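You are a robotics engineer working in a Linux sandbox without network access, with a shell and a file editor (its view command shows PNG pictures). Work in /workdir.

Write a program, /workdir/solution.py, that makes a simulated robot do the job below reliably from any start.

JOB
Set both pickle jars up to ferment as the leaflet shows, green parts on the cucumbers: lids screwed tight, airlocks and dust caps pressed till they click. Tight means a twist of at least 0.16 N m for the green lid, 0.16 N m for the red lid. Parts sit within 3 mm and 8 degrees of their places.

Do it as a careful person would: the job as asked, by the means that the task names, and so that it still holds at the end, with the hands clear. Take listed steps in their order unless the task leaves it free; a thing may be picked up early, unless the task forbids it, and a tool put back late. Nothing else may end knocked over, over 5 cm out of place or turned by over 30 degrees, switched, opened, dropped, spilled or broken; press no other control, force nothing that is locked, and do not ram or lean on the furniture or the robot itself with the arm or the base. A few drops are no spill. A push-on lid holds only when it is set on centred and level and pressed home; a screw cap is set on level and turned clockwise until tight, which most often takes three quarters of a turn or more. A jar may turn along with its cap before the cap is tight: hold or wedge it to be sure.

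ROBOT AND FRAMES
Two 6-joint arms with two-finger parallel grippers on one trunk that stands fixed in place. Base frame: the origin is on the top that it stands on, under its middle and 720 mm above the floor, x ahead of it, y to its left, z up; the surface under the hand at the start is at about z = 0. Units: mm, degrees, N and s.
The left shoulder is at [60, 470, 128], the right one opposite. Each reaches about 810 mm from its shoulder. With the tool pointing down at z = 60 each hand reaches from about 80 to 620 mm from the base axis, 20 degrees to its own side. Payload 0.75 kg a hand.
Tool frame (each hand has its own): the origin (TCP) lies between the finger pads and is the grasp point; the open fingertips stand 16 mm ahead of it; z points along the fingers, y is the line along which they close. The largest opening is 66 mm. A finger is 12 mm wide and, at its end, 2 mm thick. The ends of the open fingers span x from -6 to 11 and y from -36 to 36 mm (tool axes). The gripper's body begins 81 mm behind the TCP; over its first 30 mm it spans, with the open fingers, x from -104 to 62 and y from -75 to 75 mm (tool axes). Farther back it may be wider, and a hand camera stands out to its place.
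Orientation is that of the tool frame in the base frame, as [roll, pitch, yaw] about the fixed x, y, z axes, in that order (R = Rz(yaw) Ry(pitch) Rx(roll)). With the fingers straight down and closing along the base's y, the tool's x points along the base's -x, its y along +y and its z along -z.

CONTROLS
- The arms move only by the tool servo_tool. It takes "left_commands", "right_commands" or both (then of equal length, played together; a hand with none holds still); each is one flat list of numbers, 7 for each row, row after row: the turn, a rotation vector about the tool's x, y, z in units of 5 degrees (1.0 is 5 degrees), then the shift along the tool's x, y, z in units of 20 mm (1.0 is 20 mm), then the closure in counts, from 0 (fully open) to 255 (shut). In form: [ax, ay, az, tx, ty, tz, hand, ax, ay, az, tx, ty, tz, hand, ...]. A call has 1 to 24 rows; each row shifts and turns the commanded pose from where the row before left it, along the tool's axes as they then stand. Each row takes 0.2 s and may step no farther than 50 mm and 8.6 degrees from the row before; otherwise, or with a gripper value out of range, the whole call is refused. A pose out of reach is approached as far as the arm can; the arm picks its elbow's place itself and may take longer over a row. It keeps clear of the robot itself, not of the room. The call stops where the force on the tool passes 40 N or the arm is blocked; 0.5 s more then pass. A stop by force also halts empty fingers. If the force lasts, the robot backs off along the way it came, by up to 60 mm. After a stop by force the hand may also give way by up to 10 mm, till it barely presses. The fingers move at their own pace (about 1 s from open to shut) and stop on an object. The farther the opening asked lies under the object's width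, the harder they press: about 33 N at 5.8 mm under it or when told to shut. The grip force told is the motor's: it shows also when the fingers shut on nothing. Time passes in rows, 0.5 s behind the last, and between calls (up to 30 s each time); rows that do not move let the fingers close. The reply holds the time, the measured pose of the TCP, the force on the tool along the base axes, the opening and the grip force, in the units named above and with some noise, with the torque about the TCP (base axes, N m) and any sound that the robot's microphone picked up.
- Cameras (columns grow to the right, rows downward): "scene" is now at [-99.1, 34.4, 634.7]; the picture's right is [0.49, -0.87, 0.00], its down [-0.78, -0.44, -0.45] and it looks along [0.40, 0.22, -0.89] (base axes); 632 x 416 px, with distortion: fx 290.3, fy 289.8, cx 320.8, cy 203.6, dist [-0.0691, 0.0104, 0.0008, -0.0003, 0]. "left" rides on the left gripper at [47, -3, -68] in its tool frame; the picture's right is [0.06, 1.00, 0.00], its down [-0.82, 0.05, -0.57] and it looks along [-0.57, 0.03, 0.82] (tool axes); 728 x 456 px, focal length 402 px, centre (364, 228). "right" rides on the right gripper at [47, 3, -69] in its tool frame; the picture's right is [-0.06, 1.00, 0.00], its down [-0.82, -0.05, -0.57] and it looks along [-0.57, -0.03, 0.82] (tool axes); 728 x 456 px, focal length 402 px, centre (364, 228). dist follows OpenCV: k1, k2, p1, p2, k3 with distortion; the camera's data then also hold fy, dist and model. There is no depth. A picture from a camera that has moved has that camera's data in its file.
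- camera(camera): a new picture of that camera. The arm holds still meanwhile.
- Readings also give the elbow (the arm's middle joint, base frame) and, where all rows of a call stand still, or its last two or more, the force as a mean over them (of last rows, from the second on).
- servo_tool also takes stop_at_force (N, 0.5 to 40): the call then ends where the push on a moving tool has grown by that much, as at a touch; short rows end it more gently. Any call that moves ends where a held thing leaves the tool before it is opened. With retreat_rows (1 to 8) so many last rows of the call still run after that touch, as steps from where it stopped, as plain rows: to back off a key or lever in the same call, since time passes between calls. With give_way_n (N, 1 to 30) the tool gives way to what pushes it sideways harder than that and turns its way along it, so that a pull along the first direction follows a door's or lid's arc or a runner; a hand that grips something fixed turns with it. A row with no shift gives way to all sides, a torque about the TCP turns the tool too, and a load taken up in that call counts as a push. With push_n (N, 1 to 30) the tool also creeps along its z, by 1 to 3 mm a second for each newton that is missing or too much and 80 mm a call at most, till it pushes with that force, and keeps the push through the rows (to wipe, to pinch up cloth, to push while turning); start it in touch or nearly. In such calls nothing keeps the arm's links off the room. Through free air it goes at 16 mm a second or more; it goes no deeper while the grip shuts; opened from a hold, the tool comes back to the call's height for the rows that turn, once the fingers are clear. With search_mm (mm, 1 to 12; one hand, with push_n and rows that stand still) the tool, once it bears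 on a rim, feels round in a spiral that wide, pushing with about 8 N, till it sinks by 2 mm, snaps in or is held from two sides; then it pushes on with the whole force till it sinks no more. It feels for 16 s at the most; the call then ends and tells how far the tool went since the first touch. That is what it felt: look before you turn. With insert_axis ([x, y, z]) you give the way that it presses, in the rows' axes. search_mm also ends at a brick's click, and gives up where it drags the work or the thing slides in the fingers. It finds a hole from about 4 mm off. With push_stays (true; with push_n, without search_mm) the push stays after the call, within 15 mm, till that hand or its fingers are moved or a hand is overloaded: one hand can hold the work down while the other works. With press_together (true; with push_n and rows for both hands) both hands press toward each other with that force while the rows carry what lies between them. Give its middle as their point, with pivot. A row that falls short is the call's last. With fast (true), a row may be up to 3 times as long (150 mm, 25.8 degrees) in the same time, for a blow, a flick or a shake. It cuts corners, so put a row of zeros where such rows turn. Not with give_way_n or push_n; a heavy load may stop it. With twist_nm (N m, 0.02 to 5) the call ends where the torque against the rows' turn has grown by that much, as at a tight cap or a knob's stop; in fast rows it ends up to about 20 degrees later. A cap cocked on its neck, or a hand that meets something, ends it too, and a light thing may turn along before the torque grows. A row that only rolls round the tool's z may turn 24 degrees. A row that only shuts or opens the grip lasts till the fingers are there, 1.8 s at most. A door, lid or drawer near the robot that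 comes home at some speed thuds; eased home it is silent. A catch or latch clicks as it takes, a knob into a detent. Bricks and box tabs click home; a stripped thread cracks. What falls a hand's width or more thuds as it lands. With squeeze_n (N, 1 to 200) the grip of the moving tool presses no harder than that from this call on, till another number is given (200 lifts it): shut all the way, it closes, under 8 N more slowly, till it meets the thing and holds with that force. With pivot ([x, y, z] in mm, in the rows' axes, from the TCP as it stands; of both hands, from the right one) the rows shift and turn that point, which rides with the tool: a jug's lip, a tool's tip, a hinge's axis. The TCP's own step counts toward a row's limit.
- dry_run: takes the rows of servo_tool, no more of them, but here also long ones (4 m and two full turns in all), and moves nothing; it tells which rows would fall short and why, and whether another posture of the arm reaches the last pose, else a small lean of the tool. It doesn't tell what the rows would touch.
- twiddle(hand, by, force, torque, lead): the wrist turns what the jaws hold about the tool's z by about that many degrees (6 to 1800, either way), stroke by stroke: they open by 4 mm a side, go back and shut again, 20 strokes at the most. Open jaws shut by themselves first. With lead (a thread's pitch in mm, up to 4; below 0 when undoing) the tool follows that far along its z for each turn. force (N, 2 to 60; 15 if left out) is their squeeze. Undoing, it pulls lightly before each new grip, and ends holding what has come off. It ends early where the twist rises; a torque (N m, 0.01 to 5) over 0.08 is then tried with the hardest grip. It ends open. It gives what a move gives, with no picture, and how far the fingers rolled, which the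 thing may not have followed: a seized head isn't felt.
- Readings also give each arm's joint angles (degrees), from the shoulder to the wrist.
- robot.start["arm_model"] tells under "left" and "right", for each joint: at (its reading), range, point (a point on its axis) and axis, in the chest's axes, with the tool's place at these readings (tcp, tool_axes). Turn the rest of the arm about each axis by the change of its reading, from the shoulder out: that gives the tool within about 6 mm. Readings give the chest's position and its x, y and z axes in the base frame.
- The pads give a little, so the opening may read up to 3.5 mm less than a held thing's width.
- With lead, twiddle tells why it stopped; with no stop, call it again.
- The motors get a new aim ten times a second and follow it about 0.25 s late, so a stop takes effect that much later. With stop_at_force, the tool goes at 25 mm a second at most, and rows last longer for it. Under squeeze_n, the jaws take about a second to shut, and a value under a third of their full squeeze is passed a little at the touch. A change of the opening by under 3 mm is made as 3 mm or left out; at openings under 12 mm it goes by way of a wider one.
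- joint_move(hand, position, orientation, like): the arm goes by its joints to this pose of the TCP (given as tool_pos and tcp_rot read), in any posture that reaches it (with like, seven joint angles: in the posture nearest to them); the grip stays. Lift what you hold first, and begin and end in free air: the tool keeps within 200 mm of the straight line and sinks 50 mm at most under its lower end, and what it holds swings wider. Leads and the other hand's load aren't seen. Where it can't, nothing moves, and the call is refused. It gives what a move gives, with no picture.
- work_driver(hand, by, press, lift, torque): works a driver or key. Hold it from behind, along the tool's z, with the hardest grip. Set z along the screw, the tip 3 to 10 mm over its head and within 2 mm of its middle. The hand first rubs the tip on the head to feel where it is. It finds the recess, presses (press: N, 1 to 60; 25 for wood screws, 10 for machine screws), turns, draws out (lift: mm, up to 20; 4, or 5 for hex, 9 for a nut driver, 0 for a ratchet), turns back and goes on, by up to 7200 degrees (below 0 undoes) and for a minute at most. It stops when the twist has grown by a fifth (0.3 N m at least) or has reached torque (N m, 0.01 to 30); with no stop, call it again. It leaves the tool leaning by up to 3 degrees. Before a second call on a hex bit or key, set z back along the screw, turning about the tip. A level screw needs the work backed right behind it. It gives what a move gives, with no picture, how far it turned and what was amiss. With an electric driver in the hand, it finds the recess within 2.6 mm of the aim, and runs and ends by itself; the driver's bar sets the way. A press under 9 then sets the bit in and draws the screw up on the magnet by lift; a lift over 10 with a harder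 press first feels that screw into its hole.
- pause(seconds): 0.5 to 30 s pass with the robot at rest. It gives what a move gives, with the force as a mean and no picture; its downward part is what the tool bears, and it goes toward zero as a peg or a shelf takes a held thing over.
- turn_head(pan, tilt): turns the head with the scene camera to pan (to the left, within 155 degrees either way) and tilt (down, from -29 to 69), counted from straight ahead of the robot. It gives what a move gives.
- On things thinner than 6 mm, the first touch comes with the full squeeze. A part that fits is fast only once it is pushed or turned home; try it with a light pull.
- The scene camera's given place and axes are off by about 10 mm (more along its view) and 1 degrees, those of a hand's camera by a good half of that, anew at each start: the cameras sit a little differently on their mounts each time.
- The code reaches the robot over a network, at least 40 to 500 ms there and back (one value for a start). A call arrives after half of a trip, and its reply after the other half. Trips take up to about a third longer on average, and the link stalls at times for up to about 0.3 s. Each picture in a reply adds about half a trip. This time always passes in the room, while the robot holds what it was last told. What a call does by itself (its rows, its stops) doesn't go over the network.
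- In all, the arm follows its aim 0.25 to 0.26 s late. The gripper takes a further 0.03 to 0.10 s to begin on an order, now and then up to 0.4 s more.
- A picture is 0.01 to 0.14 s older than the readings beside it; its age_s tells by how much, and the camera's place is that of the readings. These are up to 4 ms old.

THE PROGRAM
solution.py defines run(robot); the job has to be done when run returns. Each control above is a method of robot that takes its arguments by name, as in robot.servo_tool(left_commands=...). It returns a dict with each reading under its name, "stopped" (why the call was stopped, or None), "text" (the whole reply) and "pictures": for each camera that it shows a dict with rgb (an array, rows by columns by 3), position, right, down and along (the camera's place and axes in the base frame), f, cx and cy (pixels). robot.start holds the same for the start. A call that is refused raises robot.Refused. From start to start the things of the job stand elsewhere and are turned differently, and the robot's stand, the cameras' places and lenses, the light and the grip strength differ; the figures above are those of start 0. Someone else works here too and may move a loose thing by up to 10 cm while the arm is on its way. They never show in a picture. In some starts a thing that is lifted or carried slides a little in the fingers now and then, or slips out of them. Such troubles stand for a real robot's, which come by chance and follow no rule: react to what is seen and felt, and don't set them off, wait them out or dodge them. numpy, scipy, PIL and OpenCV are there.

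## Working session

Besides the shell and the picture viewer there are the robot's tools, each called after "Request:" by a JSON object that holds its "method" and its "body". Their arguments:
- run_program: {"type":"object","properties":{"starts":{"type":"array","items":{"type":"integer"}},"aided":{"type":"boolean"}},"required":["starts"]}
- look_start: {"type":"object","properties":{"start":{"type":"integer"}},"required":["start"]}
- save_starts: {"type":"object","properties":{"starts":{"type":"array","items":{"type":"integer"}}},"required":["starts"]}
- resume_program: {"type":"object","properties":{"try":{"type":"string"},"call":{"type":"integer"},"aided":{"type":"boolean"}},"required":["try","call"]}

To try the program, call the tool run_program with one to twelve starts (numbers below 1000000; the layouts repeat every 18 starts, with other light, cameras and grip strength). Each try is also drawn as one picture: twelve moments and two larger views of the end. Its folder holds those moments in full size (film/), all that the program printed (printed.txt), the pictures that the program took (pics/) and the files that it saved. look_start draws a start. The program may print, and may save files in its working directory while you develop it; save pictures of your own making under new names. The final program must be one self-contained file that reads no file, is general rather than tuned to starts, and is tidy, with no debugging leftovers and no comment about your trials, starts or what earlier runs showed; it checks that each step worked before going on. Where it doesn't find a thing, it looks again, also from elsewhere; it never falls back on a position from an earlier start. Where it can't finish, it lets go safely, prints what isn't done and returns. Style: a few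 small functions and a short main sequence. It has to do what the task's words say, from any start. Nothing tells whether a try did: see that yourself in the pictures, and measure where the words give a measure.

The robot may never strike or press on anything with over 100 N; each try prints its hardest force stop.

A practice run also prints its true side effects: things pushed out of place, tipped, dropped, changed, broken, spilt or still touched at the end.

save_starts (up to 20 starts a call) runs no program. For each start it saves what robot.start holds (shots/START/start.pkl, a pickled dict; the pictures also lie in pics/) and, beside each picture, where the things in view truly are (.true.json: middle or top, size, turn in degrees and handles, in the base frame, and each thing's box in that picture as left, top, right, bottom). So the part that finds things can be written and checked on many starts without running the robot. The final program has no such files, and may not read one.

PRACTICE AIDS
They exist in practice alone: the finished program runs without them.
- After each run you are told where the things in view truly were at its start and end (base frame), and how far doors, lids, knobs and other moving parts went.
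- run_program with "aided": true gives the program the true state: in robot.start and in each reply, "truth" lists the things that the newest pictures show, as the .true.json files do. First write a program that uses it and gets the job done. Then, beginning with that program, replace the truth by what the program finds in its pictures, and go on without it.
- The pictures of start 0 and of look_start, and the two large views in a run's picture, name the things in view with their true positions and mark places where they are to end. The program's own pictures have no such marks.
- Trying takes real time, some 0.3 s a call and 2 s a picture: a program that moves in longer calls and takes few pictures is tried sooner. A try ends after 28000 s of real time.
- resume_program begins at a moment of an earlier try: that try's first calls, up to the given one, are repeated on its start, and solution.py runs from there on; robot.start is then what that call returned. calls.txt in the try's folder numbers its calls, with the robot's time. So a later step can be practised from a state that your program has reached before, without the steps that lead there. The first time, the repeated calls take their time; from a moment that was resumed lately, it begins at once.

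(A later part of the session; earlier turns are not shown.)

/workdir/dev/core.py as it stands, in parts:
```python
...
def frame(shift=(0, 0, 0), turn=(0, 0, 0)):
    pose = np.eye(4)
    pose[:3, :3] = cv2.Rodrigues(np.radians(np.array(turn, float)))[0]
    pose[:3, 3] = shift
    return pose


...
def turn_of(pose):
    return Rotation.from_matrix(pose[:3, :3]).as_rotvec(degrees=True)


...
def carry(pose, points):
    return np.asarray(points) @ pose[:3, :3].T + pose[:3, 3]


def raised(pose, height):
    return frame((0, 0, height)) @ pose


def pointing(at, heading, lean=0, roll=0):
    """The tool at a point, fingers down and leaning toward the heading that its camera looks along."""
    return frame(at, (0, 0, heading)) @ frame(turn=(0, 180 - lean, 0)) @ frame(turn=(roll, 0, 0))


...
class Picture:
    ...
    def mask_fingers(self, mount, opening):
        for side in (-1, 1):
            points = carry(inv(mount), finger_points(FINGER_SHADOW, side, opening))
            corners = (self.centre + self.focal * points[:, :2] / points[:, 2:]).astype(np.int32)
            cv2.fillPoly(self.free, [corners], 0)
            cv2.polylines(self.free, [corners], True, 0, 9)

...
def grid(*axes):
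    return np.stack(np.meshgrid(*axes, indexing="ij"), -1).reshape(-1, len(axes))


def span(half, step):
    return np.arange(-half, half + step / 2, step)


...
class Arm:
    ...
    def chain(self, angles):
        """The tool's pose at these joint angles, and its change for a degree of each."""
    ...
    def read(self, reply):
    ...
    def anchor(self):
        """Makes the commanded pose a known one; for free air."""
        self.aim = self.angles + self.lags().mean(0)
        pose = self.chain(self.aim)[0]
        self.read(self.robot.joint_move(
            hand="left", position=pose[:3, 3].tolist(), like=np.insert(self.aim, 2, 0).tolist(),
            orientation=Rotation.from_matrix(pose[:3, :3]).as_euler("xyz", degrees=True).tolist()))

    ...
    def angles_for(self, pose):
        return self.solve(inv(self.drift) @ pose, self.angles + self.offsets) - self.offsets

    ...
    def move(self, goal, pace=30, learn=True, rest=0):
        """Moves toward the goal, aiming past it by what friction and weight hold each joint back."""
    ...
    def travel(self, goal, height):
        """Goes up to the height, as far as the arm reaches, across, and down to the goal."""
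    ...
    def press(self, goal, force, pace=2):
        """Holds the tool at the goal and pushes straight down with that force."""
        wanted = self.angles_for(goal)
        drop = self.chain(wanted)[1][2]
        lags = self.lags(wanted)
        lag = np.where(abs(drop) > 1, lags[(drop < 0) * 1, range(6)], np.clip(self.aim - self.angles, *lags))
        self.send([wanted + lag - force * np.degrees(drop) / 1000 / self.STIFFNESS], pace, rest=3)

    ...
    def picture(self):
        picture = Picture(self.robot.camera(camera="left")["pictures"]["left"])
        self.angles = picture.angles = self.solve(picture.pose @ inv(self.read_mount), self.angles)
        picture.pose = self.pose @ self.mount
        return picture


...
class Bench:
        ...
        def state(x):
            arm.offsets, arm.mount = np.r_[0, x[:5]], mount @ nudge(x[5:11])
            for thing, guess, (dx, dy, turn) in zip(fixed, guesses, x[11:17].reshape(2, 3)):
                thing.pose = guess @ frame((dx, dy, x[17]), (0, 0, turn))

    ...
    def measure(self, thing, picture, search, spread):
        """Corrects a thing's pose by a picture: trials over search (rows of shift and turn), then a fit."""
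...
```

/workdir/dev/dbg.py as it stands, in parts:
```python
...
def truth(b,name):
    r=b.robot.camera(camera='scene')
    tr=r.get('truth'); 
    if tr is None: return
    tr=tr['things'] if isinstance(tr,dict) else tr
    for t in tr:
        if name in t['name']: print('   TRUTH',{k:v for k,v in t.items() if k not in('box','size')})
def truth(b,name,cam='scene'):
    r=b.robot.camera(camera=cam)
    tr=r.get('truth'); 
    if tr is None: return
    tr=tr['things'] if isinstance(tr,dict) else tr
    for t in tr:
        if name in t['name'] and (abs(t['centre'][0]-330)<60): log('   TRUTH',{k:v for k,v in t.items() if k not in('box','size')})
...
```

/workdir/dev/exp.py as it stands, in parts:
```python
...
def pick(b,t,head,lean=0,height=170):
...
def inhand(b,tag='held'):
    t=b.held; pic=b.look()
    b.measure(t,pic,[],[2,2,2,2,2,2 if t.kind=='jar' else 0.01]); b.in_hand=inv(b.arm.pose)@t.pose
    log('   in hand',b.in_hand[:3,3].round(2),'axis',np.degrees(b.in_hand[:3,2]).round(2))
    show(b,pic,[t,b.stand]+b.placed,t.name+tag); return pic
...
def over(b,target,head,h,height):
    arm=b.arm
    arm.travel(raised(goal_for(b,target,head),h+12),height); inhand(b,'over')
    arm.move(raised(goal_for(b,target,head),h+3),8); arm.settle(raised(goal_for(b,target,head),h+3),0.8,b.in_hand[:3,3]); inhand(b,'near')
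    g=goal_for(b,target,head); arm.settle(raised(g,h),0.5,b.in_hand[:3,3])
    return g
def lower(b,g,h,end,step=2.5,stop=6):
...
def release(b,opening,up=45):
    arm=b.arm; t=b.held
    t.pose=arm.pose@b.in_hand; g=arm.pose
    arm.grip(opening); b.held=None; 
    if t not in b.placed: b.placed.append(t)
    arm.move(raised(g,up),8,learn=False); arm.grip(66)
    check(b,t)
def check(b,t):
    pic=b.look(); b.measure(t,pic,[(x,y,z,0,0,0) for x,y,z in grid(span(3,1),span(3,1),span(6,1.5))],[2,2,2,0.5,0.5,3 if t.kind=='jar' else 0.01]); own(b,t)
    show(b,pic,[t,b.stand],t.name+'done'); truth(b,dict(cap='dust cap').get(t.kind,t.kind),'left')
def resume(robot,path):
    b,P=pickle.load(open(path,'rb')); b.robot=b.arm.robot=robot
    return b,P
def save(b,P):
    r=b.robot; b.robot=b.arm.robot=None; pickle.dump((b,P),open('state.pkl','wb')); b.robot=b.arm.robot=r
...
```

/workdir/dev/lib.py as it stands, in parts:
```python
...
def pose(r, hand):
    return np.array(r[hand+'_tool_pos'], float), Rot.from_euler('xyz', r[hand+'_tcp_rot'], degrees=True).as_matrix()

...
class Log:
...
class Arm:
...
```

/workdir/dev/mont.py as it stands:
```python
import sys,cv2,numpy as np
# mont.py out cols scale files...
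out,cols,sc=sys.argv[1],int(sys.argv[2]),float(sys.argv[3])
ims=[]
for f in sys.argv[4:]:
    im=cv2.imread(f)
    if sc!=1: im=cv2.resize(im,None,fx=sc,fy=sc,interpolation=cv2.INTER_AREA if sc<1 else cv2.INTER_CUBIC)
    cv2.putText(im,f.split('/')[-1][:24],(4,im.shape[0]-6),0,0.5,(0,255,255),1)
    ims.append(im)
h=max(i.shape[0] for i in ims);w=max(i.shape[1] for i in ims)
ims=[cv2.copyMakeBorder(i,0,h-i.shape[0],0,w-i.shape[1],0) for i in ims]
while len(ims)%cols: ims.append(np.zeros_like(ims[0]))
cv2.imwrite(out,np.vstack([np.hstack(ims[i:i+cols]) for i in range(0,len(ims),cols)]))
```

```bash
cd /workdir; cut -c1-200 runs/012_start1/dbg.txt
```

```text
  lower from 10.5 [ 0.55 -1.19  0.36]
    h 9.0 at [-0.3 -0.6  9.2 -0.1  0.   0.1] F [ 0.7 -0.2  0.4] 57.4
    h 7.5 at [-0.4 -0.5  7.8  0.  -0.1  0. ] F [-1.2  0.5  0.7] 57.4
    h 6.0 at [-0.2 -0.4  7.7 -0.2  0.1  0. ] F [-1.5  1.3  5.3] 57.4
[ -0.32   1.92  -3.28   0.15   1.87 -68.84]
[ -0.74   1.63  -3.48   0.15   1.9  -68.43]
[ 42.02   3.03 104.45  -4.59  74.6  165.27] [0.06 0.06 0.02]
0 155.9 -1.0 T [ 0.04 -0.16  0.06] F [ 0.8  0.5 -0.3] [-0.5  1.5  4.2] 57.8
1 145.6 -0.7 T [-0.07 -0.2   0.02] F [-0.   1.1 -0.3] [-0.4  1.2  4.4] 57.8
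2 135.4 -0.47 T [ 0.03 -0.16  0.06] F [-0.2  0.7 -0.3] [-0.1  1.3  4.4] 57.8
3 125.6 -0.66 T [-0.01 -0.21  0.08] F [-0.8  1.4 -0.2] [0.6 1.2 4.1] 57.8
4 115.4 -0.49 T [-0.17 -0.33  0.04] F [-0.3  1.6 -0.5] [1.1 1.1 4.1] 57.8
5 105.5 -0.59 T [-0.17 -0.23  0.05] F [-0.2  1.4 -0.2] [1.4 1.1 4.4] 57.8
6 95.5 -0.51 T [-0.11 -0.27  0.03] F [ 1.2  0.2 -0.2] [1.5 0.9 4.4] 57.8
7 85.6 -0.63 T [-0.18 -0.3   0.04] F [ 0.7  0.4 -0.6] [1.3 0.4 4.5] 57.8
8 75.5 -0.57 T [-0.32 -0.27  0.08] F [ 0.2  0.4 -0.2] [ 1.  -0.   4.5] 57.8
9 65.6 -0.62 T [-0.27 -0.24  0.03] F [ 0.6 -0.4 -0.2] [ 0.4 -0.5  4.5] 57.8
10 55.7 -0.74 T [-0.25 -0.09  0.1 ] F [ 0.5 -0.9 -0.8] [ 0.  -0.8  4.4] 57.8
11 45.5 -0.51 T [-0.27 -0.18  0.05] F [-0.6 -0.  -0.3] [-0.5 -1.1  4.3] 57.8
12 35.5 -0.51 T [-0.26 -0.12  0.01] F [-1.   0.  -0.1] [-0.8 -1.2  4.2] 57.6
13 25.3 -0.32 T [-0.25 -0.1   0.05] F [-1.5  0.2 -0.2] [-1.  -1.3  4.1] 57.6
14 15.5 -0.51 T [-0.16  0.    0.04] F [-1.2 -0.3 -0.2] [-1.3 -1.4  4. ] 57.6
15 5.5 -0.58 T [-0.06  0.06  0.02] F [ 0.3 -0.8 -0.5] [-1.7 -1.7  3.8] 57.6
16 -4.2 -0.79 T [-0.15  0.02  0.04] F [-0.7  0.1 -0.8] [-2.1 -1.1  3.3] 57.6
17 -14.3 -0.7 T [-0.19  0.02  0.05] F [-1.2  0.2 -0.2] [-2.1 -1.1  3.1] 57.6
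18 -24.5 -0.54 T [-0.22 -0.01  0.05] F [-1.3  0.6 -0.4] [-2.1 -1.   3.1] 57.6
19 -34.8 -0.24 T [ 0.04  0.08 -0.01] F [-1.   0.8 -0.3] [-1.6 -0.3  3.2] 57.4
20 -44.7 -0.38 T [-0.05 -0.09  0.01] F [ 0.   0.1 -0.5] [-1.2 -0.   3.1] 57.4
21 -54.5 -0.58 T [-0.12 -0.21  0.05] F [-0.9  1.3 -0.5] [-1.1  0.1  2.7] 57.4
22 -64.4 -0.64 T [-0.08 -0.12  0.05] F [-0.1  0.4 -0.3] [-0.7  0.3  2.6] 57.4
23 -74.7 -0.35 T [-0.09 -0.14  0.03] F [ 0.8 -0.1 -0.4] [-0.3  0.3  2.8] 57.4
24 -84.3 -0.69 T [-0.12 -0.15  0.06] F [ 1.  -0.7 -0.2] [-0.2  0.4  2.7] 57.4
25 -94.3 -0.7 T [-0.18 -0.2   0.  ] F [ 1.3 -0.8 -0.6] [-0.2  0.3  2.6] 57.4
26 -104.6 -0.46 T [-0.19 -0.21  0.02] F [ 0.4 -0.  -0.2] [-0.3  0.1  2.6] 57.4
27 -114.5 -0.51 T [-0.12 -0.12  0.04] F [ 0.8 -0.1 -0.6] [-0.4 -0.1  2.5] 57.4
28 -124.8 -0.27 T [-0.13 -0.17  0.04] F [-0.1 -0.3 -0.5] [-0.8 -0.3  2.5] 57.4
29 -134.6 -0.44 T [-0.12 -0.07  0.06] F [ 0.9 -1.4 -0.1] [-1.  -0.3  2.4] 57.4
30 -144.6 -0.38 T [-0.17  0.07  0.06] F [ 0.7 -1.5 -0.2] [-1.1 -0.3  2.3] 57.4
31 -154.3 -0.73 T [-0.17  0.06  0.05] F [ 1.2 -1.3 -0. ] [-1.3 -0.4  2.1] 57.4
   look [-0.1   0.09 -0.26 -0.04 -0.02  0.03] [0.88 0.72]
   measure green lid [ 0.82 -0.57  2.49 -0.18  0.63  0.01] 0.67
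   in hand [ 1.14  0.23 15.45] axis [ -0.58  -0.53 -57.29]
   TRUTH {'name': 'green lid', 'centre': [330.0, 240.0, 128.0], 'yaw': 44.0, 'tilt': 2, 'foot_top_z': [116.0, 141.0]}
[ -0.46   1.73   0.69   0.03   1.33 -40.96]
[ -0.67   1.44   0.69   0.03   1.33 -41.06]
[ 42.16   3.32 104.4   -4.73  74.7  164.75] [ 0.01 -0.02  0.  ]
0 155.3 -0.58 T [0.07 0.01 0.08] F [-1.   1.  -0.6] [-1.1  0.9  2.6] 57.0
1 144.9 -0.16 T [ 0.01 -0.19  0.01] F [-0.1  0.8 -0.4] [-0.8  0.6  2.8] 57.0
2 135.5 -0.72 T [ 0.02 -0.11  0.05] F [ 0.1  0.8 -0.6] [-0.5  0.7  2.8] 57.0
3 125.6 -0.85 T [ 0.01 -0.16  0.06] F [ 0.6  0.5 -0.4] [-0.5  0.6  2.8] 57.0
4 115.1 -0.33 T [-0.15 -0.28  0.04] F [ 0.   0.9 -0.4] [-0.3  0.4  2.9] 57.0
5 105.3 -0.56 T [-0.19 -0.27  0.06] F [-0.2  1.1 -0.4] [-0.2  0.3  3. ] 57.0
6 95.3 -0.52 T [-0.19 -0.26  0.02] F [0.3 0.4 0.4] [0.  0.1 3. ] 57.0
7 85.0 -0.21 T [-0.23 -0.36  0.03] F [ 0.5 -0.1 -0.5] [ 0.4 -0.2  3.1] 57.0
8 75.4 -0.62 T [-0.33 -0.17  0.07] F [ 0.8 -0.6 -0.3] [ 0.3 -0.5  3.1] 57.0
9 65.1 -0.37 T [-0.38 -0.29  0.04] F [ 0.7 -0.8 -0.7] [ 0.1 -1.1  3.1] 57.0
10 56.0 -1.2 T [-0.34 -0.25  0.14] F [ 0.5 -1.  -0.5] [-0.1 -1.3  3.1] 57.0
11 46.6 -1.85 T [-0.39 -0.08  0.25] F [-0.2 -0.7 -0.4] [-0.9 -2.1  2.9] 57.0
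12 36.7 -1.94 T [-0.28 -0.04  0.3 ] F [-0.5 -0.7 -0.3] [-1.8 -2.2  3.2] 57.0
13 29.2 -4.49 T [-0.34 -0.07  0.68] F [-0.2 -0.3 -0. ] [-0.1 -0.1  2.8] 57.1
   look [-0.41  0.08  0.03  0.   -0.02 -0.04] [0.21 0.44]
   measure green lid [ 1.19 -0.39 -1.08 -1.07 -2.63 -0.07] 0.46
   in hand [-0.14  0.11 16.51] axis [  2.22  -0.12 -57.25]
   TRUTH {'name': 'green lid', 'centre': [332.0, 240.0, 128.0], 'yaw': -88.0, 'tilt': 1, 'foot_top_z': [115.0, 140.0]}
```

```bash
cd /workdir
tail -1 runs/012_start1/calls.txt; cat > solution.py <<'E'
import sys; sys.path.insert(0,'/workdir/dev')
from exp import *
from lib import Log
def run(robot):
    robot=Log(robot)
    try: main(robot)
    finally: robot.save()
def main(robot):
    b,P=resume(robot,'/workdir/runs/012_start1/state.pkl'); arm=b.arm
    lid=P['lid','green']
    release(b,66)
    arm.travel(pointing(carry(lid.pose,(0,0,70)),-20),190)
    old=b.stand.pose
    arm.drift=np.eye(4); pic=arm.picture(); pic.mask_fingers(arm.mount,arm.opening)
    b.measure(b.stand,pic,[(x,y,0,0,0,r) for x,y,r in grid(span(3,1),span(3,1),span(3,1))],[2,2,0.1,0.01,0.01,2])
    check(b,lid)
    t=P['airlock','green']; pick(b,t,0,height=190)
    arm.move(raised(arm.pose,40))
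    g=over(b,lid.pose@frame((0,0,23)),-20,6,260)
    h,f0=lower(b,g,6,-14,step=1.5,stop=6)
    inhand(b,'down')
    truth(b,'airlock','left')
    save(b,P)
E
```

```text
273 360.4 s camera
```

Request:
{"method": "resume_program", "body": {"try": "012_start1", "call": 273, "aided": true}}

```text
start 1: the program ran to its end; ended at 415 s after 51 calls; force stops 0; side effects: pj lock green is still touched; picture: runs/013_start1/film.png
truly, at the start (base frame, mm): cucumber jar middle [320.0, 365.0, 65.0], turned -90.0 degrees; pickle weight middle [225.0, 255.0, 24.0], turned -90.0 degrees; airlock float middle [220.0, 503.0, 29.0], turned -90.0 degrees; onion jar middle [320.0, 5.0, 65.0], turned -90.0 degrees; pickle weight middle [225.0, 115.0, 24.0], turned -90.0 degrees; airlock float middle [220.0, -133.0, 29.0], turned -90.0 degrees; green lid middle [226.0, 345.0, 24.0], turned -90.0 degrees; green airlock middle [295.0, 460.0, 51.0], turned -90.0 degrees; green dust cap middle [220.0, 433.0, 18.0], turned -90.0 degrees; red lid middle [226.0, 25.0, 24.0], turned -90.0 degrees; red airlock middle [295.0, -90.0, 51.0], turned -90.0 degrees; red dust cap middle [220.0, -63.0, 18.0], turned -90.0 degrees; teal gym shorts middle [409.0, -324.0, 34.0], its own corners (two of the hem, then the upper outer ends) [[363.0, -314.0, 1.0], [372.0, -443.0, 1.0], [476.0, -442.0, 5.0], [502.0, -294.0, 2.0]], the middle of its top edge [429.0, -400.0, 1.0], 18% lying open; jar stand middle [330.0, 185.0, 27.0], turned -90.0 degrees; pickling board middle [300.0, 185.0, 11.0], turned -90.0 degrees; pickling leaflet middle [543.0, 540.0, 133.0], turned -91.0 degrees
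truly, at the end (base frame, mm): cucumber jar middle [332.0, 242.0, 74.0], turned -95.0 degrees; airlock float middle [220.0, 503.0, 29.0], turned -90.0 degrees; onion jar middle [329.0, 131.0, 74.0], turned -92.0 degrees; pickle weight middle [329.0, 131.0, 113.0], turned 16.0 degrees; airlock float middle [220.0, -133.0, 29.0], turned -90.0 degrees; green lid middle [332.0, 242.0, 126.0], turned -87.0 degrees; green airlock middle [332.0, 241.0, 167.0], turned -110.0 degrees; green dust cap middle [220.0, 433.0, 18.0], turned -90.0 degrees; red lid middle [226.0, 25.0, 24.0], turned -90.0 degrees; red airlock middle [295.0, -90.0, 51.0], turned -90.0 degrees; red dust cap middle [220.0, -63.0, 18.0], turned -90.0 degrees; jar stand middle [330.0, 187.0, 27.0], turned -92.0 degrees; pickling board middle [300.0, 185.0, 11.0], turned -90.0 degrees; teal gym shorts middle [409.0, -324.0, 34.0], its own corners (two of the hem, then the upper outer ends) [[363.0, -314.0, 1.0], [372.0, -443.0, 1.0], [476.0, -442.0, 5.0], [502.0, -294.0, 2.0]], the middle of its top edge [429.0, -400.0, 1.0], 18% lying open; pickling leaflet middle [543.0, 540.0, 133.0], turned -91.0 degrees
```

```bash
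cd /workdir; cut -c1-200 runs/013_start1/dbg.txt;  python3 dev/mont.py /tmp/m.jpg 3 0.7 runs/013_start1/ov*.jpg
```

```text
   look [-0.39 -0.22 -0.32  0.04 -0.07 -0.02] [0.39 1.  ]
   measure green lid [ 1.05  1.27 -3.09 -0.02  0.45  0.01] 0.75
   BELIEF green lid [332.4 241.5 113.7] [   1.6    0.1 -104.2]
   TRUTH {'name': 'green lid', 'centre': [332.0, 242.0, 126.0], 'yaw': -87.0, 'tilt': 0, 'foot_top_z': [114.0, 137.0]}
   measure stand [-0.37  1.59  0.01 -0.   -0.   -2.05] 0.62
   look [-0.02  0.09 -0.28 -0.02 -0.06  0.01] [0.98 1.  ]
   measure green lid [-0.27  0.4   0.37 -0.07  0.51  0.01] 0.81
   BELIEF green lid [330.5 240.3 114. ] [   1.1    0.4 -102.2]
   TRUTH {'name': 'green lid', 'centre': [332.0, 242.0, 126.0], 'yaw': -87.0, 'tilt': 0, 'foot_top_z': [114.0, 137.0]}
PICK green airlock
   look [-0.57  0.55 -0.57 -0.04 -0.09 -0.04] [0.04 1.  ]
   measure green airlock [-0.18 -0.41  0.33  0.   -0.    0.  ] 0.92
   settle 1 [ 0.64 -1.12 -0.16 -0.1  -0.14 -0.21] [[-0.15, -0.15, 0.15, 0.0, -1.08, -0.03], [-0.01, 0.11, 0.99, 0.15, 0.01, -0.31]]
   settle 7 [-0.45 -0.09 -1.3   0.11  0.51  0.21] [[-0.24, 0.53, 0.79, 0.22, -1.17, -0.0], [-0.41, 0.28, 0.87, 0.12, -0.83, -0.32]]
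  gripped 33.0 26.6 [-0.1   0.03 -0.55] [-1.5  -0.19 -2.45  0.31  0.73  0.21]
  lifted 33.0 [ 1.5  0.2 -3.5]
   look [-0.48  0.49 -0.64 -0.05 -0.08 -0.01] [0. 1.]
   measure green airlock [ 0.78 -0.06  0.75 -0.17 -0.06  0.  ] 0.92
   in hand [ 1.68  0.16 73.66] axis [ -0.66  -0.15 -57.29]
   look [-0.27 -0.01 -0.14 -0.04 -0.07  0.06] [1. 1.]
   measure green airlock [-0.14 -0.01  0.1  -0.02  0.06  0.  ] 0.93
   in hand [ 1.81  0.1  73.56] axis [ -0.71  -0.1  -57.29]
   settle 3 [ 0.2  -0.84  1.75 -0.3  -0.08 -0.08] [[-0.24, -0.06, 1.05, 0.2, -1.2, 0.11], [-0.21, 0.28, 1.34, 0.22, -1.12, -0.13]]
   look [-0.14 -0.09 -0.19 -0.   -0.05  0.04] [0.98 1.  ]
   measure green airlock [ 0.01  0.03 -0.    0.03 -0.01  0.  ] 0.89
   in hand [ 1.81  0.14 73.56] axis [ -0.72  -0.13 -57.29]
   settle 2 [0.01 0.03 0.67 0.13 0.19 0.06] [[-0.33, 0.01, 1.05, 0.2, -1.03, -0.15], [-0.21, 0.28, 1.09, 0.35, -1.12, -0.13]]
  lower from 6 [ 2.88 -2.87  0.8 ]
    h 4.5 at [ 0.8  0.   2.9 -0.1  0.3  0.1] F [-5.3  5.2 -2.5] 33.0
    h 3.0 at [-0.7  0.8  2.7 -0.1  0.   0.2] F [0.7 0.3 0.5] 33.0
    h 1.5 at [ 0.3 -0.4 -1.3  0.3  0.2 -0.2] F [-4.5  4.2 -2. ] 33.0
    h 0.0 at [-0.3  1.  -0.4 -0.2  0.   0.2] F [ 0.5 -0.3  0.5] 33.0
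    h -1.5 at [ 0.6 -0.3 -2.3 -0.1  0.1  0.2] F [-5.   5.  -1.5] 33.0
    h -3.0 at [ 0.2  0.3 -2.6  0.  -0.1  0.1] F [ 0.5  0.1 -0.1] 33.0
    h -4.5 at [-0.3 -0.1 -7.5  0.1  0.5 -0.1] F [-3.4  4.2  0.3] 33.0
    h -6.0 at [-0.1  0.5 -6.7  0.1  0.2 -0.1] F [-0.4  0.8 -1. ] 33.0
    h -7.5 at [ 0.4  0.3 -6.6  0.1  0.1 -0. ] F [0.1 0.6 0.3] 33.0
    h -9.0 at [ 0.5 -0.1 -6.9 -0.   0.1 -0. ] F [-0.3  0.7  0.3] 33.0
    h -10.5 at [ 0.5  0.3 -7.9 -0.1 -0.1 -0. ] F [-0.3  0.2  2.9] 33.0
    h -12.0 at [ 1.7 -0.7 -8.1 -0.3 -0.6 -0.1] F [-3.2  2.9 11.6] 33.0
   look [-0.26  0.06 -0.23 -0.01 -0.06  0.02] [1. 1.]
   measure green airlock [-1.21  0.53  0.03  0.46  1.09  0.02] 0.93
   in hand [ 3.12  0.22 73.49] axis [ -1.89  -0.18 -57.26]
   TRUTH {'name': 'green airlock', 'centre': [332.0, 241.0, 167.0], 'yaw': -110.0, 'tilt': 1, 'foot_top_z': [128.0, 206.0]}
   TRUTH {'name': 'red airlock', 'centre': [295.0, -90.0, 51.0], 'yaw': -90.0, 'tilt': 0, 'foot_top_z': [12.0, 90.0]}
```

View /tmp/m.jpg

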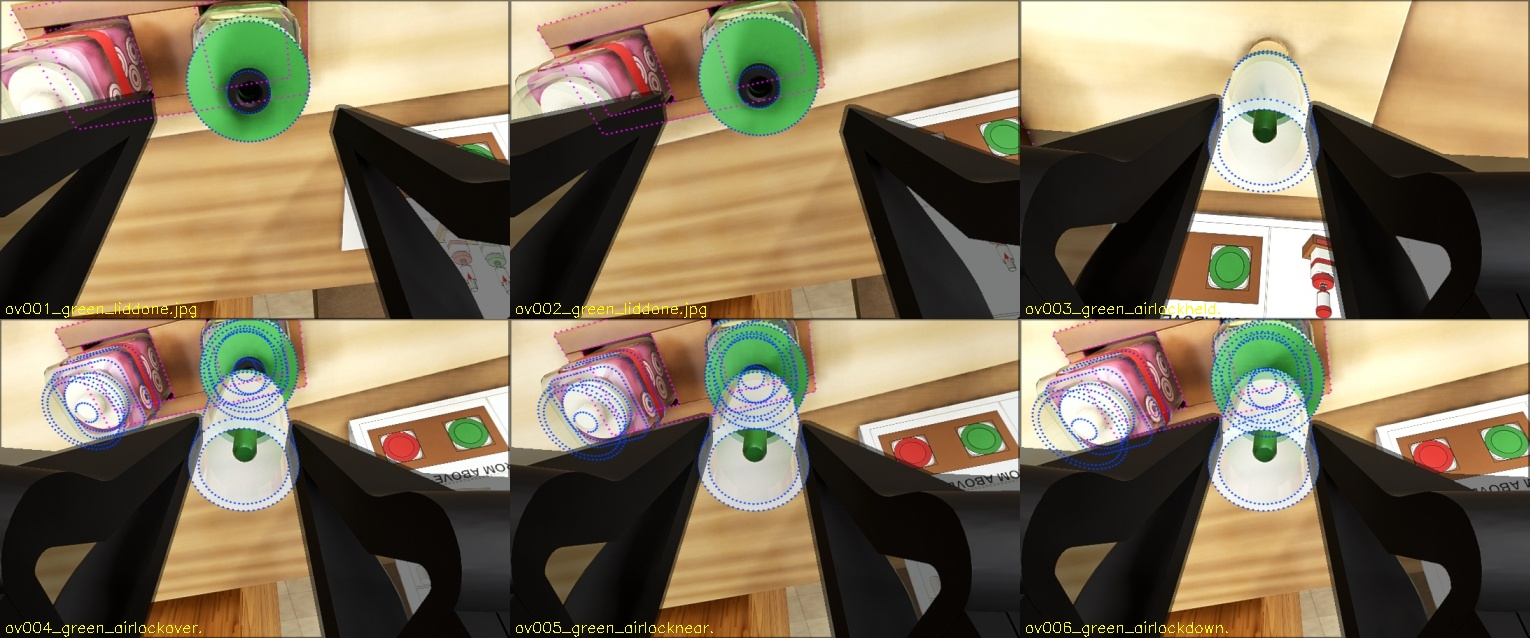

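```bash
cd /workdir; tail -1 runs/013_start1/calls.txt; cat > solution.py <<'E'
import sys; sys.path.insert(0,'/workdir/dev')
from exp import *
from lib import Log
def run(robot):
    robot=Log(robot)
    try: main(robot)
    finally: robot.save()
def main(robot):
    b,P=resume(robot,'/workdir/runs/013_start1/state.pkl'); arm=b.arm
    lid=P['lid','green']; t=b.held
    g=arm.pose; arm.move(raised(g,22),5); arm.extra_lag*=0; arm.anchor(); inhand(b)
    g=over(b,lid.pose@frame((0,0,23)),-20,6,200)
    h,f0=lower(b,g,6,-14,step=1.5,stop=4)
    g1=raised(g,h); tip=frame(b.in_hand[:3,3])
    for F in range(4,40,3):
        arm.press(g1,F)
        log('press',F,gap(arm.pose@tip,g@tip).round(1),(arm.force-f0).round(1),arm.torque,arm.opening)
        if 'click' in arm.reply['text']: break
    log(arm.reply['text'])
    inhand(b,'down')
    truth(b,'airlock','left')
    arm.press(g1,0)
    release(b,45); arm.anchor()
    t=P['float','green']; pick(b,t,90,height=240)
    g=over(b,P['airlock','green'].pose@frame((0,0,78)),-20,6,280)
    h,f0=lower(b,g,6,-27,step=1.5,stop=4)
    inhand(b,'down')
    truth(b,'float','left')
    save(b,P)
E
```

```text
324 414.8 s camera
```

Request:
{"method": "resume_program", "body": {"try": "013_start1", "call": 324, "aided": true}}

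```text
start 1: the program crashed; ended at 479 s after 49 calls; force stops 0; side effects: none; picture: runs/014_start1/film.png
truly, at the start (base frame, mm): cucumber jar middle [320.0, 365.0, 65.0], turned -90.0 degrees; pickle weight middle [225.0, 255.0, 24.0], turned -90.0 degrees; airlock float middle [220.0, 503.0, 29.0], turned -90.0 degrees; onion jar middle [320.0, 5.0, 65.0], turned -90.0 degrees; pickle weight middle [225.0, 115.0, 24.0], turned -90.0 degrees; airlock float middle [220.0, -133.0, 29.0], turned -90.0 degrees; green lid middle [226.0, 345.0, 24.0], turned -90.0 degrees; green airlock middle [295.0, 460.0, 51.0], turned -90.0 degrees; green dust cap middle [220.0, 433.0, 18.0], turned -90.0 degrees; red lid middle [226.0, 25.0, 24.0], turned -90.0 degrees; red airlock middle [295.0, -90.0, 51.0], turned -90.0 degrees; red dust cap middle [220.0, -63.0, 18.0], turned -90.0 degrees; teal gym shorts middle [409.0, -324.0, 34.0], its own corners (two of the hem, then the upper outer ends) [[363.0, -314.0, 1.0], [372.0, -443.0, 1.0], [476.0, -442.0, 5.0], [502.0, -294.0, 2.0]], the middle of its top edge [429.0, -400.0, 1.0], 18% lying open; jar stand middle [330.0, 185.0, 27.0], turned -90.0 degrees; pickling board middle [300.0, 185.0, 11.0], turned -90.0 degrees; pickling leaflet middle [543.0, 540.0, 133.0], turned -91.0 degrees
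truly, at the end (base frame, mm): cucumber jar middle [331.0, 242.0, 75.0], turned -94.0 degrees; airlock float middle [220.0, 503.0, 29.0], turned -90.0 degrees; onion jar middle [329.0, 131.0, 75.0], turned -92.0 degrees; pickle weight middle [328.0, 132.0, 114.0], turned 16.0 degrees; airlock float middle [220.0, -133.0, 29.0], turned -90.0 degrees; green lid middle [331.0, 242.0, 126.0], turned -87.0 degrees; green airlock middle [331.0, 242.0, 166.0], turned -110.0 degrees; green dust cap middle [220.0, 433.0, 18.0], turned -90.0 degrees; red lid middle [226.0, 25.0, 24.0], turned -90.0 degrees; red airlock middle [295.0, -90.0, 51.0], turned -90.0 degrees; red dust cap middle [220.0, -63.0, 18.0], turned -90.0 degrees; teal gym shorts middle [409.0, -324.0, 34.0], its own corners (two of the hem, then the upper outer ends) [[363.0, -314.0, 1.0], [372.0, -443.0, 1.0], [476.0, -442.0, 5.0], [502.0, -294.0, 2.0]], the middle of its top edge [429.0, -400.0, 1.0], 18% lying open; pickling leaflet middle [543.0, 540.0, 133.0], turned -91.0 degrees; pickling board middle [300.0, 185.0, 11.0], turned -90.0 degrees; jar stand middle [329.0, 187.0, 27.0], turned -92.0 degrees
Traceback (most recent call last):
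  File "solution.py", line 6, in run
    try: main(robot)
         ~~~~^^^^^^^
  File "solution.py", line 24, in main
    t=P['float','green']; pick(b,t,90,height=240)
                          ~~~~^^^^^^^^^^^^^^^^^^^
  File "/workdir/dev/exp.py", line 13, in pick
    arm.move(grasp(),10); arm.settle(grasp(),0.7)
    ~~~~~~~~^^^^^^^^^^^^
  File "/workdir/dev/core.py", line 350, in move
    self.send([wanted + np.where(abs(way) < 0.05, np.clip(self.aim - before, *lags), lags[(way > 0) * 1, range(6)])], pace, rest)
    ~~~~~~~~~^^^^^^^^^^^^^^^^^^^^^^^^^^^^^^^^^^^^^^^^^^^^^^^^^^^^^^^^^^^^^^^^^^^^^^^^^^^^^^^^^^^^^^^^^^^^^^^^^^^^^^^^^^^^^^^^^^^^
  File "/workdir/dev/core.py", line 344, in send
    raise Failed(self.reply["stopped"] or "a pose is out of reach")
core.Failed: a pose is out of reach
```

```bash
cd /workdir; cut -c1-200 runs/014_start1/dbg.txt | grep -v settle;  python3 dev/mont.py /tmp/m.jpg 3 0.7 runs/014_start1/ov*.jpg
```

```text
   look [-0.11 -0.12 -0.2  -0.01 -0.04  0.07] [1. 1.]
   measure green airlock [ 0.27 -0.25  0.04 -0.22 -0.28 -0.01] 0.89
   in hand [ 2.78  0.08 73.46] axis [ -1.56  -0.07 -57.27]
   look [-0.14 -0.04 -0.16 -0.03 -0.04  0.07] [1. 1.]
   measure green airlock [ 0.05 -0.04 -0.02 -0.03 -0.02 -0.  ] 0.92
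   in hand [ 2.73  0.06 73.48] axis [ -1.53  -0.05 -57.28]
   look [-0.42 -0.2  -0.28 -0.01 -0.09  0.09] [0.98 1.  ]
   measure green airlock [ 0.01  0.04 -0.01  0.03 -0.    0.  ] 0.93
   in hand [ 2.73  0.09 73.49] axis [ -1.54  -0.08 -57.28]
  lower from 6 [0.12 0.01 1.31]
    h 4.5 at [-0.2  0.4  4.3  0.2  0.1  0. ] F [ 0.1 -0.   0.3] 33.0
    h 3.0 at [-0.2 -0.5  3.1 -0.1  0.1  0.1] F [ 2.5 -2.6 -0.4] 33.0
    h 1.5 at [ 0.4 -0.2  2.1 -0.  -0.1 -0.1] F [ 2.8 -2.8 -0.3] 33.0
    h 0.0 at [ 0.4 -0.3  2.  -0.  -0.1 -0.1] F [ 2.8 -2.8 -0.2] 33.0
    h -1.5 at [ 0.5 -0.6  0.2 -0.2 -0.3 -0.1] F [ 2.6 -2.5 -0.1] 33.0
    h -3.0 at [ 0.1 -0.6 -4.1 -0.   0.2  0.1] F [-0.7  0.4 -0.7] 33.0
    h -4.5 at [ 0.1  0.4 -4.6  0.  -0.   0.1] F [ 3.2 -3.1 -0.3] 33.0
    h -6.0 at [ 0.4  0.1 -5.9 -0.1 -0.   0.1] F [-0.2 -0.1  0.3] 33.0
    h -7.5 at [ 0.4 -0.  -7.6 -0.1 -0.   0.1] F [ 0.3 -0.2  1.5] 33.0
    h -9.0 at [ 0.9 -0.5 -7.8 -0.1 -0.2  0. ] F [-0.   0.2  6.6] 33.0
press 4 [ 0.8 -0.7 -7.8 -0.2 -0.2 -0.1] [ 0.8 -0.3  7.4] [0.  0.1 0. ] 33.0
press 7 [-0.6  0.4 -8.   0.2  0.1 -0.1] [-0.5  0.7  8.5] [-0.12 -0.08 -0.02] 33.0
press 10 [-0.6  0.4 -8.1  0.2  0.1 -0.1] [-0.5  0.4 11.3] [0.   0.06 0.03] 33.0
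      TEXT ['heard: snap'] ['stopped', 'text', "left joints allow a turn about the tool's z of", 'heard', 'truth', 'pictures']
press 13 [ 0.   0.3 -9.2  0.1  0.  -0.1] [ 0.3  0.2 14.1] [-0.08  0.14  0.01] 33.0
press 16 [ 0.6  0.4 -9.4 -0.1 -0.   0.1] [ 1.2  0.3 16.8] [-0.06  0.06  0.  ] 33.0
press 19 [ 0.3  0.6 -9.6 -0.   0.1  0.2] [ 1.4  0.2 18.1] [-0.23  0.01 -0.04] 33.0
press 22 [  0.4   0.2 -10.3  -0.    0.1   0.3] [ 2.4 -1.2 20.7] [-0.11  0.05  0.  ] 33.0
press 25 [ -0.1   0.4 -10.6  -0.1   0.2   0.4] [ 1.7 -0.1 19.5] [-0.15 -0.04  0.06] 33.0
press 28 [ -1.2   1.3 -13.2   0.3   0.7   0.4] [ 1.7 -0.7 19.6] [-0.2   0.01  0.05] 33.0
press 31 [ -1.4   1.5 -14.5   0.3   0.8   0.4] [ 3.7 -1.7 21.1] [-0.08  0.07  0.01] 33.0
press 34 [ -1.9   2.1 -15.9   0.6   0.7   0.3] [ 3.8 -2.1 20.6] [-0.15  0.1   0.  ] 33.0
press 37 [ -2.9   2.8 -18.7   0.8   1.    0.4] [ 3.8 -2.2 20.8] [-0.12  0.06  0.05] 33.0
time_s: 460.3
left_tool_pos: [333.6, 245.8, 192.6]
left_tcp_rot: [175.3, 1.3, 161.3]
left_ft_force: [4.1, -2.5, 22.8]
left_mean force: [3.94, -2.24, 22.13]
left_ft_torque: [-0.12, 0.06, 0.05]
left_width: 33.0
left_grip_force: 27.3
left_joint angles: [42.0, -0.3, 0.0, 97.3, -4.8, 83.7, 23.9]
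left_elbow: [103.0, 431.0, 428.0]
right_tool_pos: [395.7, -469.7, 203.3]
right_tcp_rot: [-179.9, -0.6, 180.0]
right_ft_force: [-0.6, -0.1, 0.3]
right_mean force: [0.11, -0.2, 0.27]
right_ft_torque: [0.01, 0.0, 0.01]
right_width: 65.9
right_grip_force: 0.0
right_joint angles: [0.1, -3.9, 0.0, 99.3, -0.1, 85.3, 0.0]
right_elbow: [98.9, -470.1, 431.1]
left joints allow a turn about the tool's z of: [190.0, -150.0]
chest position: [0.1, -0.1, 127.9]
chest axes: [[1.0, 0.0, 0.0002], [0.0, 1.0, 0.0002], [-0.0002, -0.0002, 1.0]]
head pan, tilt: [25.7, 59.2]
   look [-0.58  0.04 -0.   -0.01 -0.07 -0.06] [0.93 1.  ]
   measure green airlock [ 0.82 -0.01 -0.51  0.12 -0.41 -0.01] 0.21
   in hand [ 1.96  0.35 74.01] axis [ -1.19  -0.34 -57.28]
   TRUTH {'name': 'green airlock', 'centre': [330.0, 243.0, 166.0], 'yaw': -110.0, 'tilt': 0, 'foot_top_z': [127.0, 205.0]}
   TRUTH {'name': 'red airlock', 'centre': [295.0, -90.0, 51.0], 'yaw': -90.0, 'tilt': 0, 'foot_top_z': [12.0, 90.0]}
   look [-0.34 -0.11 -0.1  -0.01 -0.08  0.02] [0.93 1.  ]
   measure green airlock [ 2.51 -1.75  8.55 -1.38 -0.19 -0.  ] 0.93
   BELIEF green airlock [330.2 240.5 128. ] [  0.5   0.1 -17.7]
   TRUTH {'name': 'green airlock', 'centre': [331.0, 242.0, 166.0], 'yaw': -110.0, 'tilt': 0, 'foot_top_z': [127.0, 205.0]}
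   TRUTH {'name': 'red airlock', 'centre': [295.0, -90.0, 51.0], 'yaw': -90.0, 'tilt': 0, 'foot_top_z': [12.0, 90.0]}
PICK green float
   look [ 0.29 -0.2   0.18  0.02  0.03  0.01] [0.   0.79]
   measure green float [-0.3  -2.03 -0.12  0.    0.    0.  ] 0.96
      TEXT ["left hand out of reach, approached as far as the arm can: row 2 (row 2: the arm would meet the robot's body; short by 4.0 mm and 0.0 degrees)"] ['stopped', 'text', 'left hand out of reach
```

View /tmp/m.jpg

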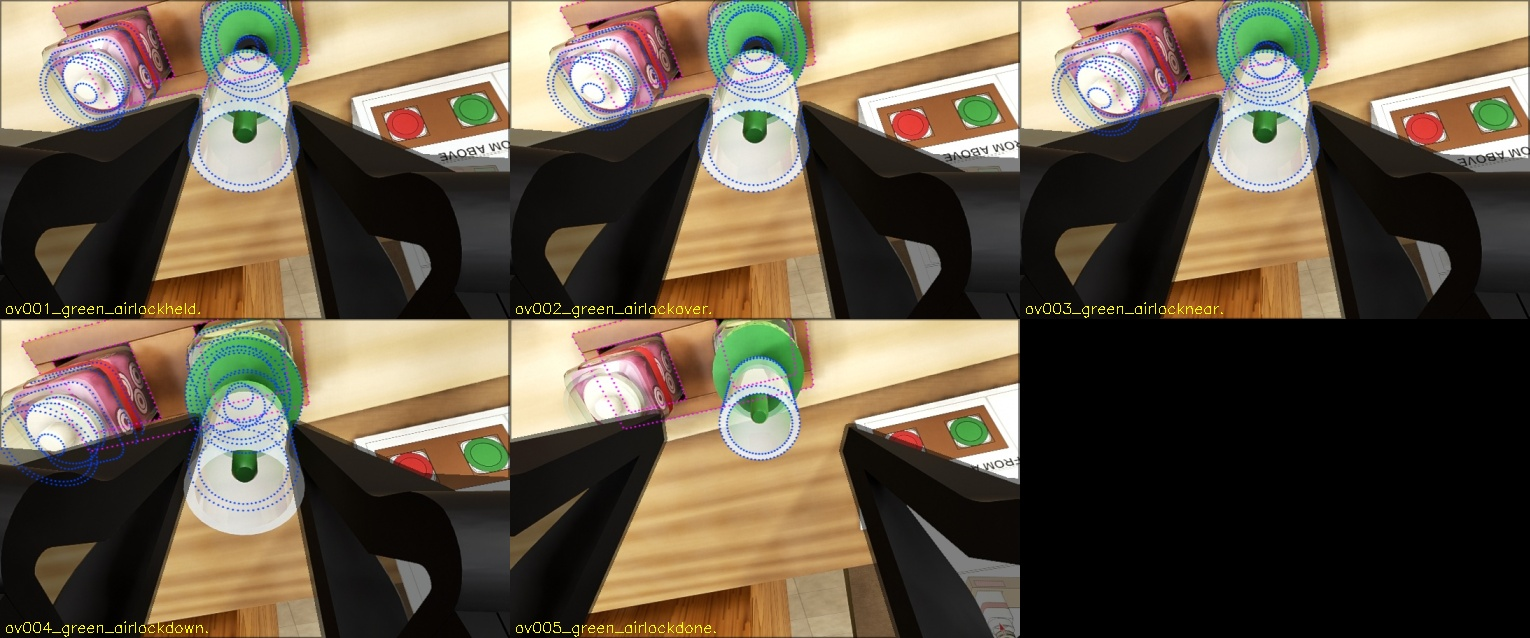

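```bash
cd /workdir
tail -12 runs/014_start1/calls.txt; python3 - <<'E'
import pickle
L=pickle.load(open('/workdir/runs/014_start1/log.pkl','rb'))
for i,l in enumerate(L):
    if 'heard' in l['r']: print(i,repr(l['r']['heard']))
    if i>36: print(i,l['call'],l['r']['left_tool_pos'])
E
cat > solution.py <<'E'
import sys; sys.path.insert(0,'/workdir/dev')
from exp import *
from lib import Log
def run(robot):
    robot=Log(robot)
    try: main(robot)
    finally: robot.save()
def main(robot):
    b,P=resume(robot,'/workdir/runs/013_start1/state.pkl'); arm=b.arm
    lid=P['lid','green']; t=b.held; b.held=None; b.placed.append(t)
    arm.closure=0; arm.read(robot.start); arm.extra_lag*=0; arm.anchor()
    t.pose=lid.pose@frame((0,0,13)); check(b,t)
    arm.travel(pointing((222,498,150),0),260)
    for name,at in (('float',(222,498,56)),('cap',(221,429,30)),('lid',(225,341,30))):
      for lean in (0,):
        s=''
        for head in range(-150,180,30):
            g=pointing(at,head,lean); rows=[]
            p=arm.chain(arm.aim)[0]
            for goal in (raised(g,90),g):
                q=arm.chain(arm.angles_for(goal))[0]
                d=inv(p)@q; rows+=[*turn_of(d)/5,*d[:3,3]/20,0]; p=q
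            r=robot.dry_run(left_commands=[float(v) for v in rows])
            log(name,lean,head,r['text'][:300], list(r.keys()) if head==0 else '')
    save(b,P)
E
```

```text
362 464.7 s servo_tool
363 466.1 s servo_tool
364 468.1 s servo_tool
365 469.5 s servo_tool
366 469.6 s camera
367 469.9 s camera
368 470.8 s joint_move
369 474.6 s servo_tool
370 476.3 s servo_tool
371 476.4 s camera
372 477.7 s servo_tool
373 478.7 s servo_tool
27 'snap'Traceback (most recent call last):
  File "<stdin>", line 5, in <module>
KeyError: 'left_tool_pos'
```

Request:
{"method": "resume_program", "body": {"try": "014_start1", "call": 365, "aided": true}}

```text
start 1: the program ran to its end; ended at 479 s after 38 calls; force stops 0; side effects: none; picture: runs/015_start1/film.png
truly, at the start (base frame, mm): cucumber jar middle [320.0, 365.0, 65.0], turned -90.0 degrees; pickle weight middle [225.0, 255.0, 24.0], turned -90.0 degrees; airlock float middle [220.0, 503.0, 29.0], turned -90.0 degrees; onion jar middle [320.0, 5.0, 65.0], turned -90.0 degrees; pickle weight middle [225.0, 115.0, 24.0], turned -90.0 degrees; airlock float middle [220.0, -133.0, 29.0], turned -90.0 degrees; green lid middle [226.0, 345.0, 24.0], turned -90.0 degrees; green airlock middle [295.0, 460.0, 51.0], turned -90.0 degrees; green dust cap middle [220.0, 433.0, 18.0], turned -90.0 degrees; red lid middle [226.0, 25.0, 24.0], turned -90.0 degrees; red airlock middle [295.0, -90.0, 51.0], turned -90.0 degrees; red dust cap middle [220.0, -63.0, 18.0], turned -90.0 degrees; teal gym shorts middle [409.0, -324.0, 34.0], its own corners (two of the hem, then the upper outer ends) [[363.0, -314.0, 1.0], [372.0, -443.0, 1.0], [476.0, -442.0, 5.0], [502.0, -294.0, 2.0]], the middle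 of its top edge [429.0, -400.0, 1.0], 18% lying open; jar stand middle [330.0, 185.0, 27.0], turned -90.0 degrees; pickling board middle [300.0, 185.0, 11.0], turned -90.0 degrees; pickling leaflet middle [543.0, 540.0, 133.0], turned -91.0 degrees
truly, at the end (base frame, mm): cucumber jar middle [331.0, 242.0, 75.0], turned -94.0 degrees; airlock float middle [220.0, 503.0, 29.0], turned -90.0 degrees; onion jar middle [329.0, 131.0, 75.0], turned -92.0 degrees; pickle weight middle [328.0, 132.0, 114.0], turned 16.0 degrees; airlock float middle [220.0, -133.0, 29.0], turned -90.0 degrees; green lid middle [331.0, 242.0, 126.0], turned -87.0 degrees; green airlock middle [331.0, 242.0, 166.0], turned -110.0 degrees; green dust cap middle [220.0, 433.0, 18.0], turned -90.0 degrees; red lid middle [226.0, 25.0, 24.0], turned -90.0 degrees; red airlock middle [295.0, -90.0, 51.0], turned -90.0 degrees; red dust cap middle [220.0, -63.0, 18.0], turned -90.0 degrees; teal gym shorts middle [409.0, -324.0, 34.0], its own corners (two of the hem, then the upper outer ends) [[363.0, -314.0, 1.0], [372.0, -443.0, 1.0], [476.0, -442.0, 5.0], [502.0, -294.0, 2.0]], the middle of its top edge [429.0, -400.0, 1.0], 18% lying open; pickling leaflet middle [543.0, 540.0, 133.0], turned -91.0 degrees; jar stand middle [329.0, 187.0, 27.0], turned -92.0 degrees; pickling board middle [300.0, 185.0, 11.0], turned -90.0 degrees
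```

```bash
cd /workdir; cut -c1-330 runs/015_start1/dbg.txt | grep -v settle
```

```text
   look [-0.26 -0.09 -0.03 -0.   -0.07  0.01] [0.92 1.  ]
   measure green airlock [-0.3  -0.02  1.18 -0.67  0.55  0.  ] 0.94
   BELIEF green airlock [330.1 240.1 128.2] [   0.1    0.2 -102.2]
   TRUTH {'name': 'green airlock', 'centre': [331.0, 242.0, 166.0], 'yaw': -110.0, 'tilt': 0, 'foot_top_z': [127.0, 205.0]}
   TRUTH {'name': 'red airlock', 'centre': [295.0, -90.0, 51.0], 'yaw': -90.0, 'tilt': 0, 'foot_top_z': [12.0, 90.0]}
float 0 -150 every row is in reach 
float 0 -120 every row is in reach 
float 0 -90 left hand would fall short: row 2 (row 2: the arm would meet the robot's body; short by 14.0 mm and 0.0 degrees; no clear posture reaches the last pose from here; it does with the tool turned by [0.0, 15.0, 1.0] degrees about the base axes) 
float 0 -60 left hand would fall short: row 2 (row 2: the arm would meet the robot's body; short by 18.0 mm and 0.0 degrees; no clear posture reaches the last pose from here; it does with the tool turned by [-7.0, 13.0, 1.0] degrees about the base axes) 
float 0 -30 every row is in reach 
float 0 0 every row is in reach ['stopped', 'text', 'every row is in reach', 'truth', 'pictures']
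float 0 30 every row is in reach 
float 0 60 left hand would fall short: row 2 (row 2: the arm would meet the robot's body; short by 9.0 mm and 0.0 degrees; no clear posture reaches the last pose from here; it does with the tool turned by [-13.0, 8.0, 1.0] degrees about the base axes) 
float 0 90 left hand would fall short: row 2 (row 2: the arm would meet the robot's body; short by 14.0 mm and 0.0 degrees; no clear posture reaches the last pose from here; it does with the tool turned by [-10.0, 11.0, 1.0] degrees about the base axes) 
float 0 120 left hand would fall short: row 2 (row 2: the arm would meet the robot's body; short by 11.0 mm and 0.0 degrees; no clear posture reaches the last pose from here; it does with the tool turned by [-7.0, 13.0, 1.0] degrees about the base axes) 
float 0 150 every row is in reach 
cap 0 -150 every row is in reach 
cap 0 -120 left hand would fall short: row 2 (row 2: the arm would meet the robot's body; short by 26.0 mm and 0.0 degrees; no clear posture reaches the last pose from here; it does with the tool turned by [8.0, 13.0, 1.0] degrees about the base axes) 
cap 0 -90 left hand would fall short: row 2 (row 2: the arm would meet the robot's body; short by 25.0 mm and 0.0 degrees; no clear posture reaches the last pose from here; it does with the tool turned by [0.0, 15.0, 1.0] degrees about the base axes) 
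cap 0 -60 left hand would fall short: row 2 (row 2: the arm would meet the robot's body; short by 28.0 mm and 0.0 degrees; no clear posture reaches the last pose from here; it does with the tool turned by [-7.0, 13.0, 1.0] degrees about the base axes) 
cap 0 -30 every row is in reach 
cap 0 0 every row is in reach ['stopped', 'text', 'every row is in reach', 'truth', 'pictures']
cap 0 30 left hand would fall short: row 2 (row 2: the arm would meet the robot's body; short by 7.0 mm and 0.0 degrees; another posture of the arm reaches the last pose) 
cap 0 60 left hand would fall short: row 2 (row 2: the arm would meet the robot's body; short by 30.0 mm and 0.0 degrees; no clear posture reaches the last pose from here; it does with the tool turned by [-4.0, 15.0, 1.0] degrees about the base axes) 
cap 0 90 left hand would fall short: row 2 (row 2: the arm would meet the robot's body; short by 27.0 mm and 0.0 degrees; no clear posture reaches the last pose from here; it does with the tool turned by [-10.0, 11.0, 1.0] degrees about the base axes) 
cap 0 120 left hand would fall short: row 2 (row 2: the arm would meet the robot's body; short by 23.0 mm and 0.0 degrees; no clear posture reaches the last pose from here; it does with the tool turned by [-7.0, 13.0, 1.0] degrees about the base axes) 
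cap 0 150 every row is in reach 
lid 0 -150 every row is in reach 
lid 0 -120 every row is in reach 
lid 0 -90 every row is in reach 
lid 0 -60 every row is in reach 
lid 0 -30 every row is in reach 
lid 0 0 every row is in reach ['stopped', 'text', 'every row is in reach', 'truth', 'pictures']
lid 0 30 every row is in reach 
lid 0 60 every row is in reach 
lid 0 90 every row is in reach 
lid 0 120 every row is in reach 
lid 0 150 left hand would fall short: row 1, 2 (row 1: joint 6 at its end (1 is at the shoulder); short by 13.0 mm and 11.0 degrees; another posture of the arm reaches the last pose) 
```

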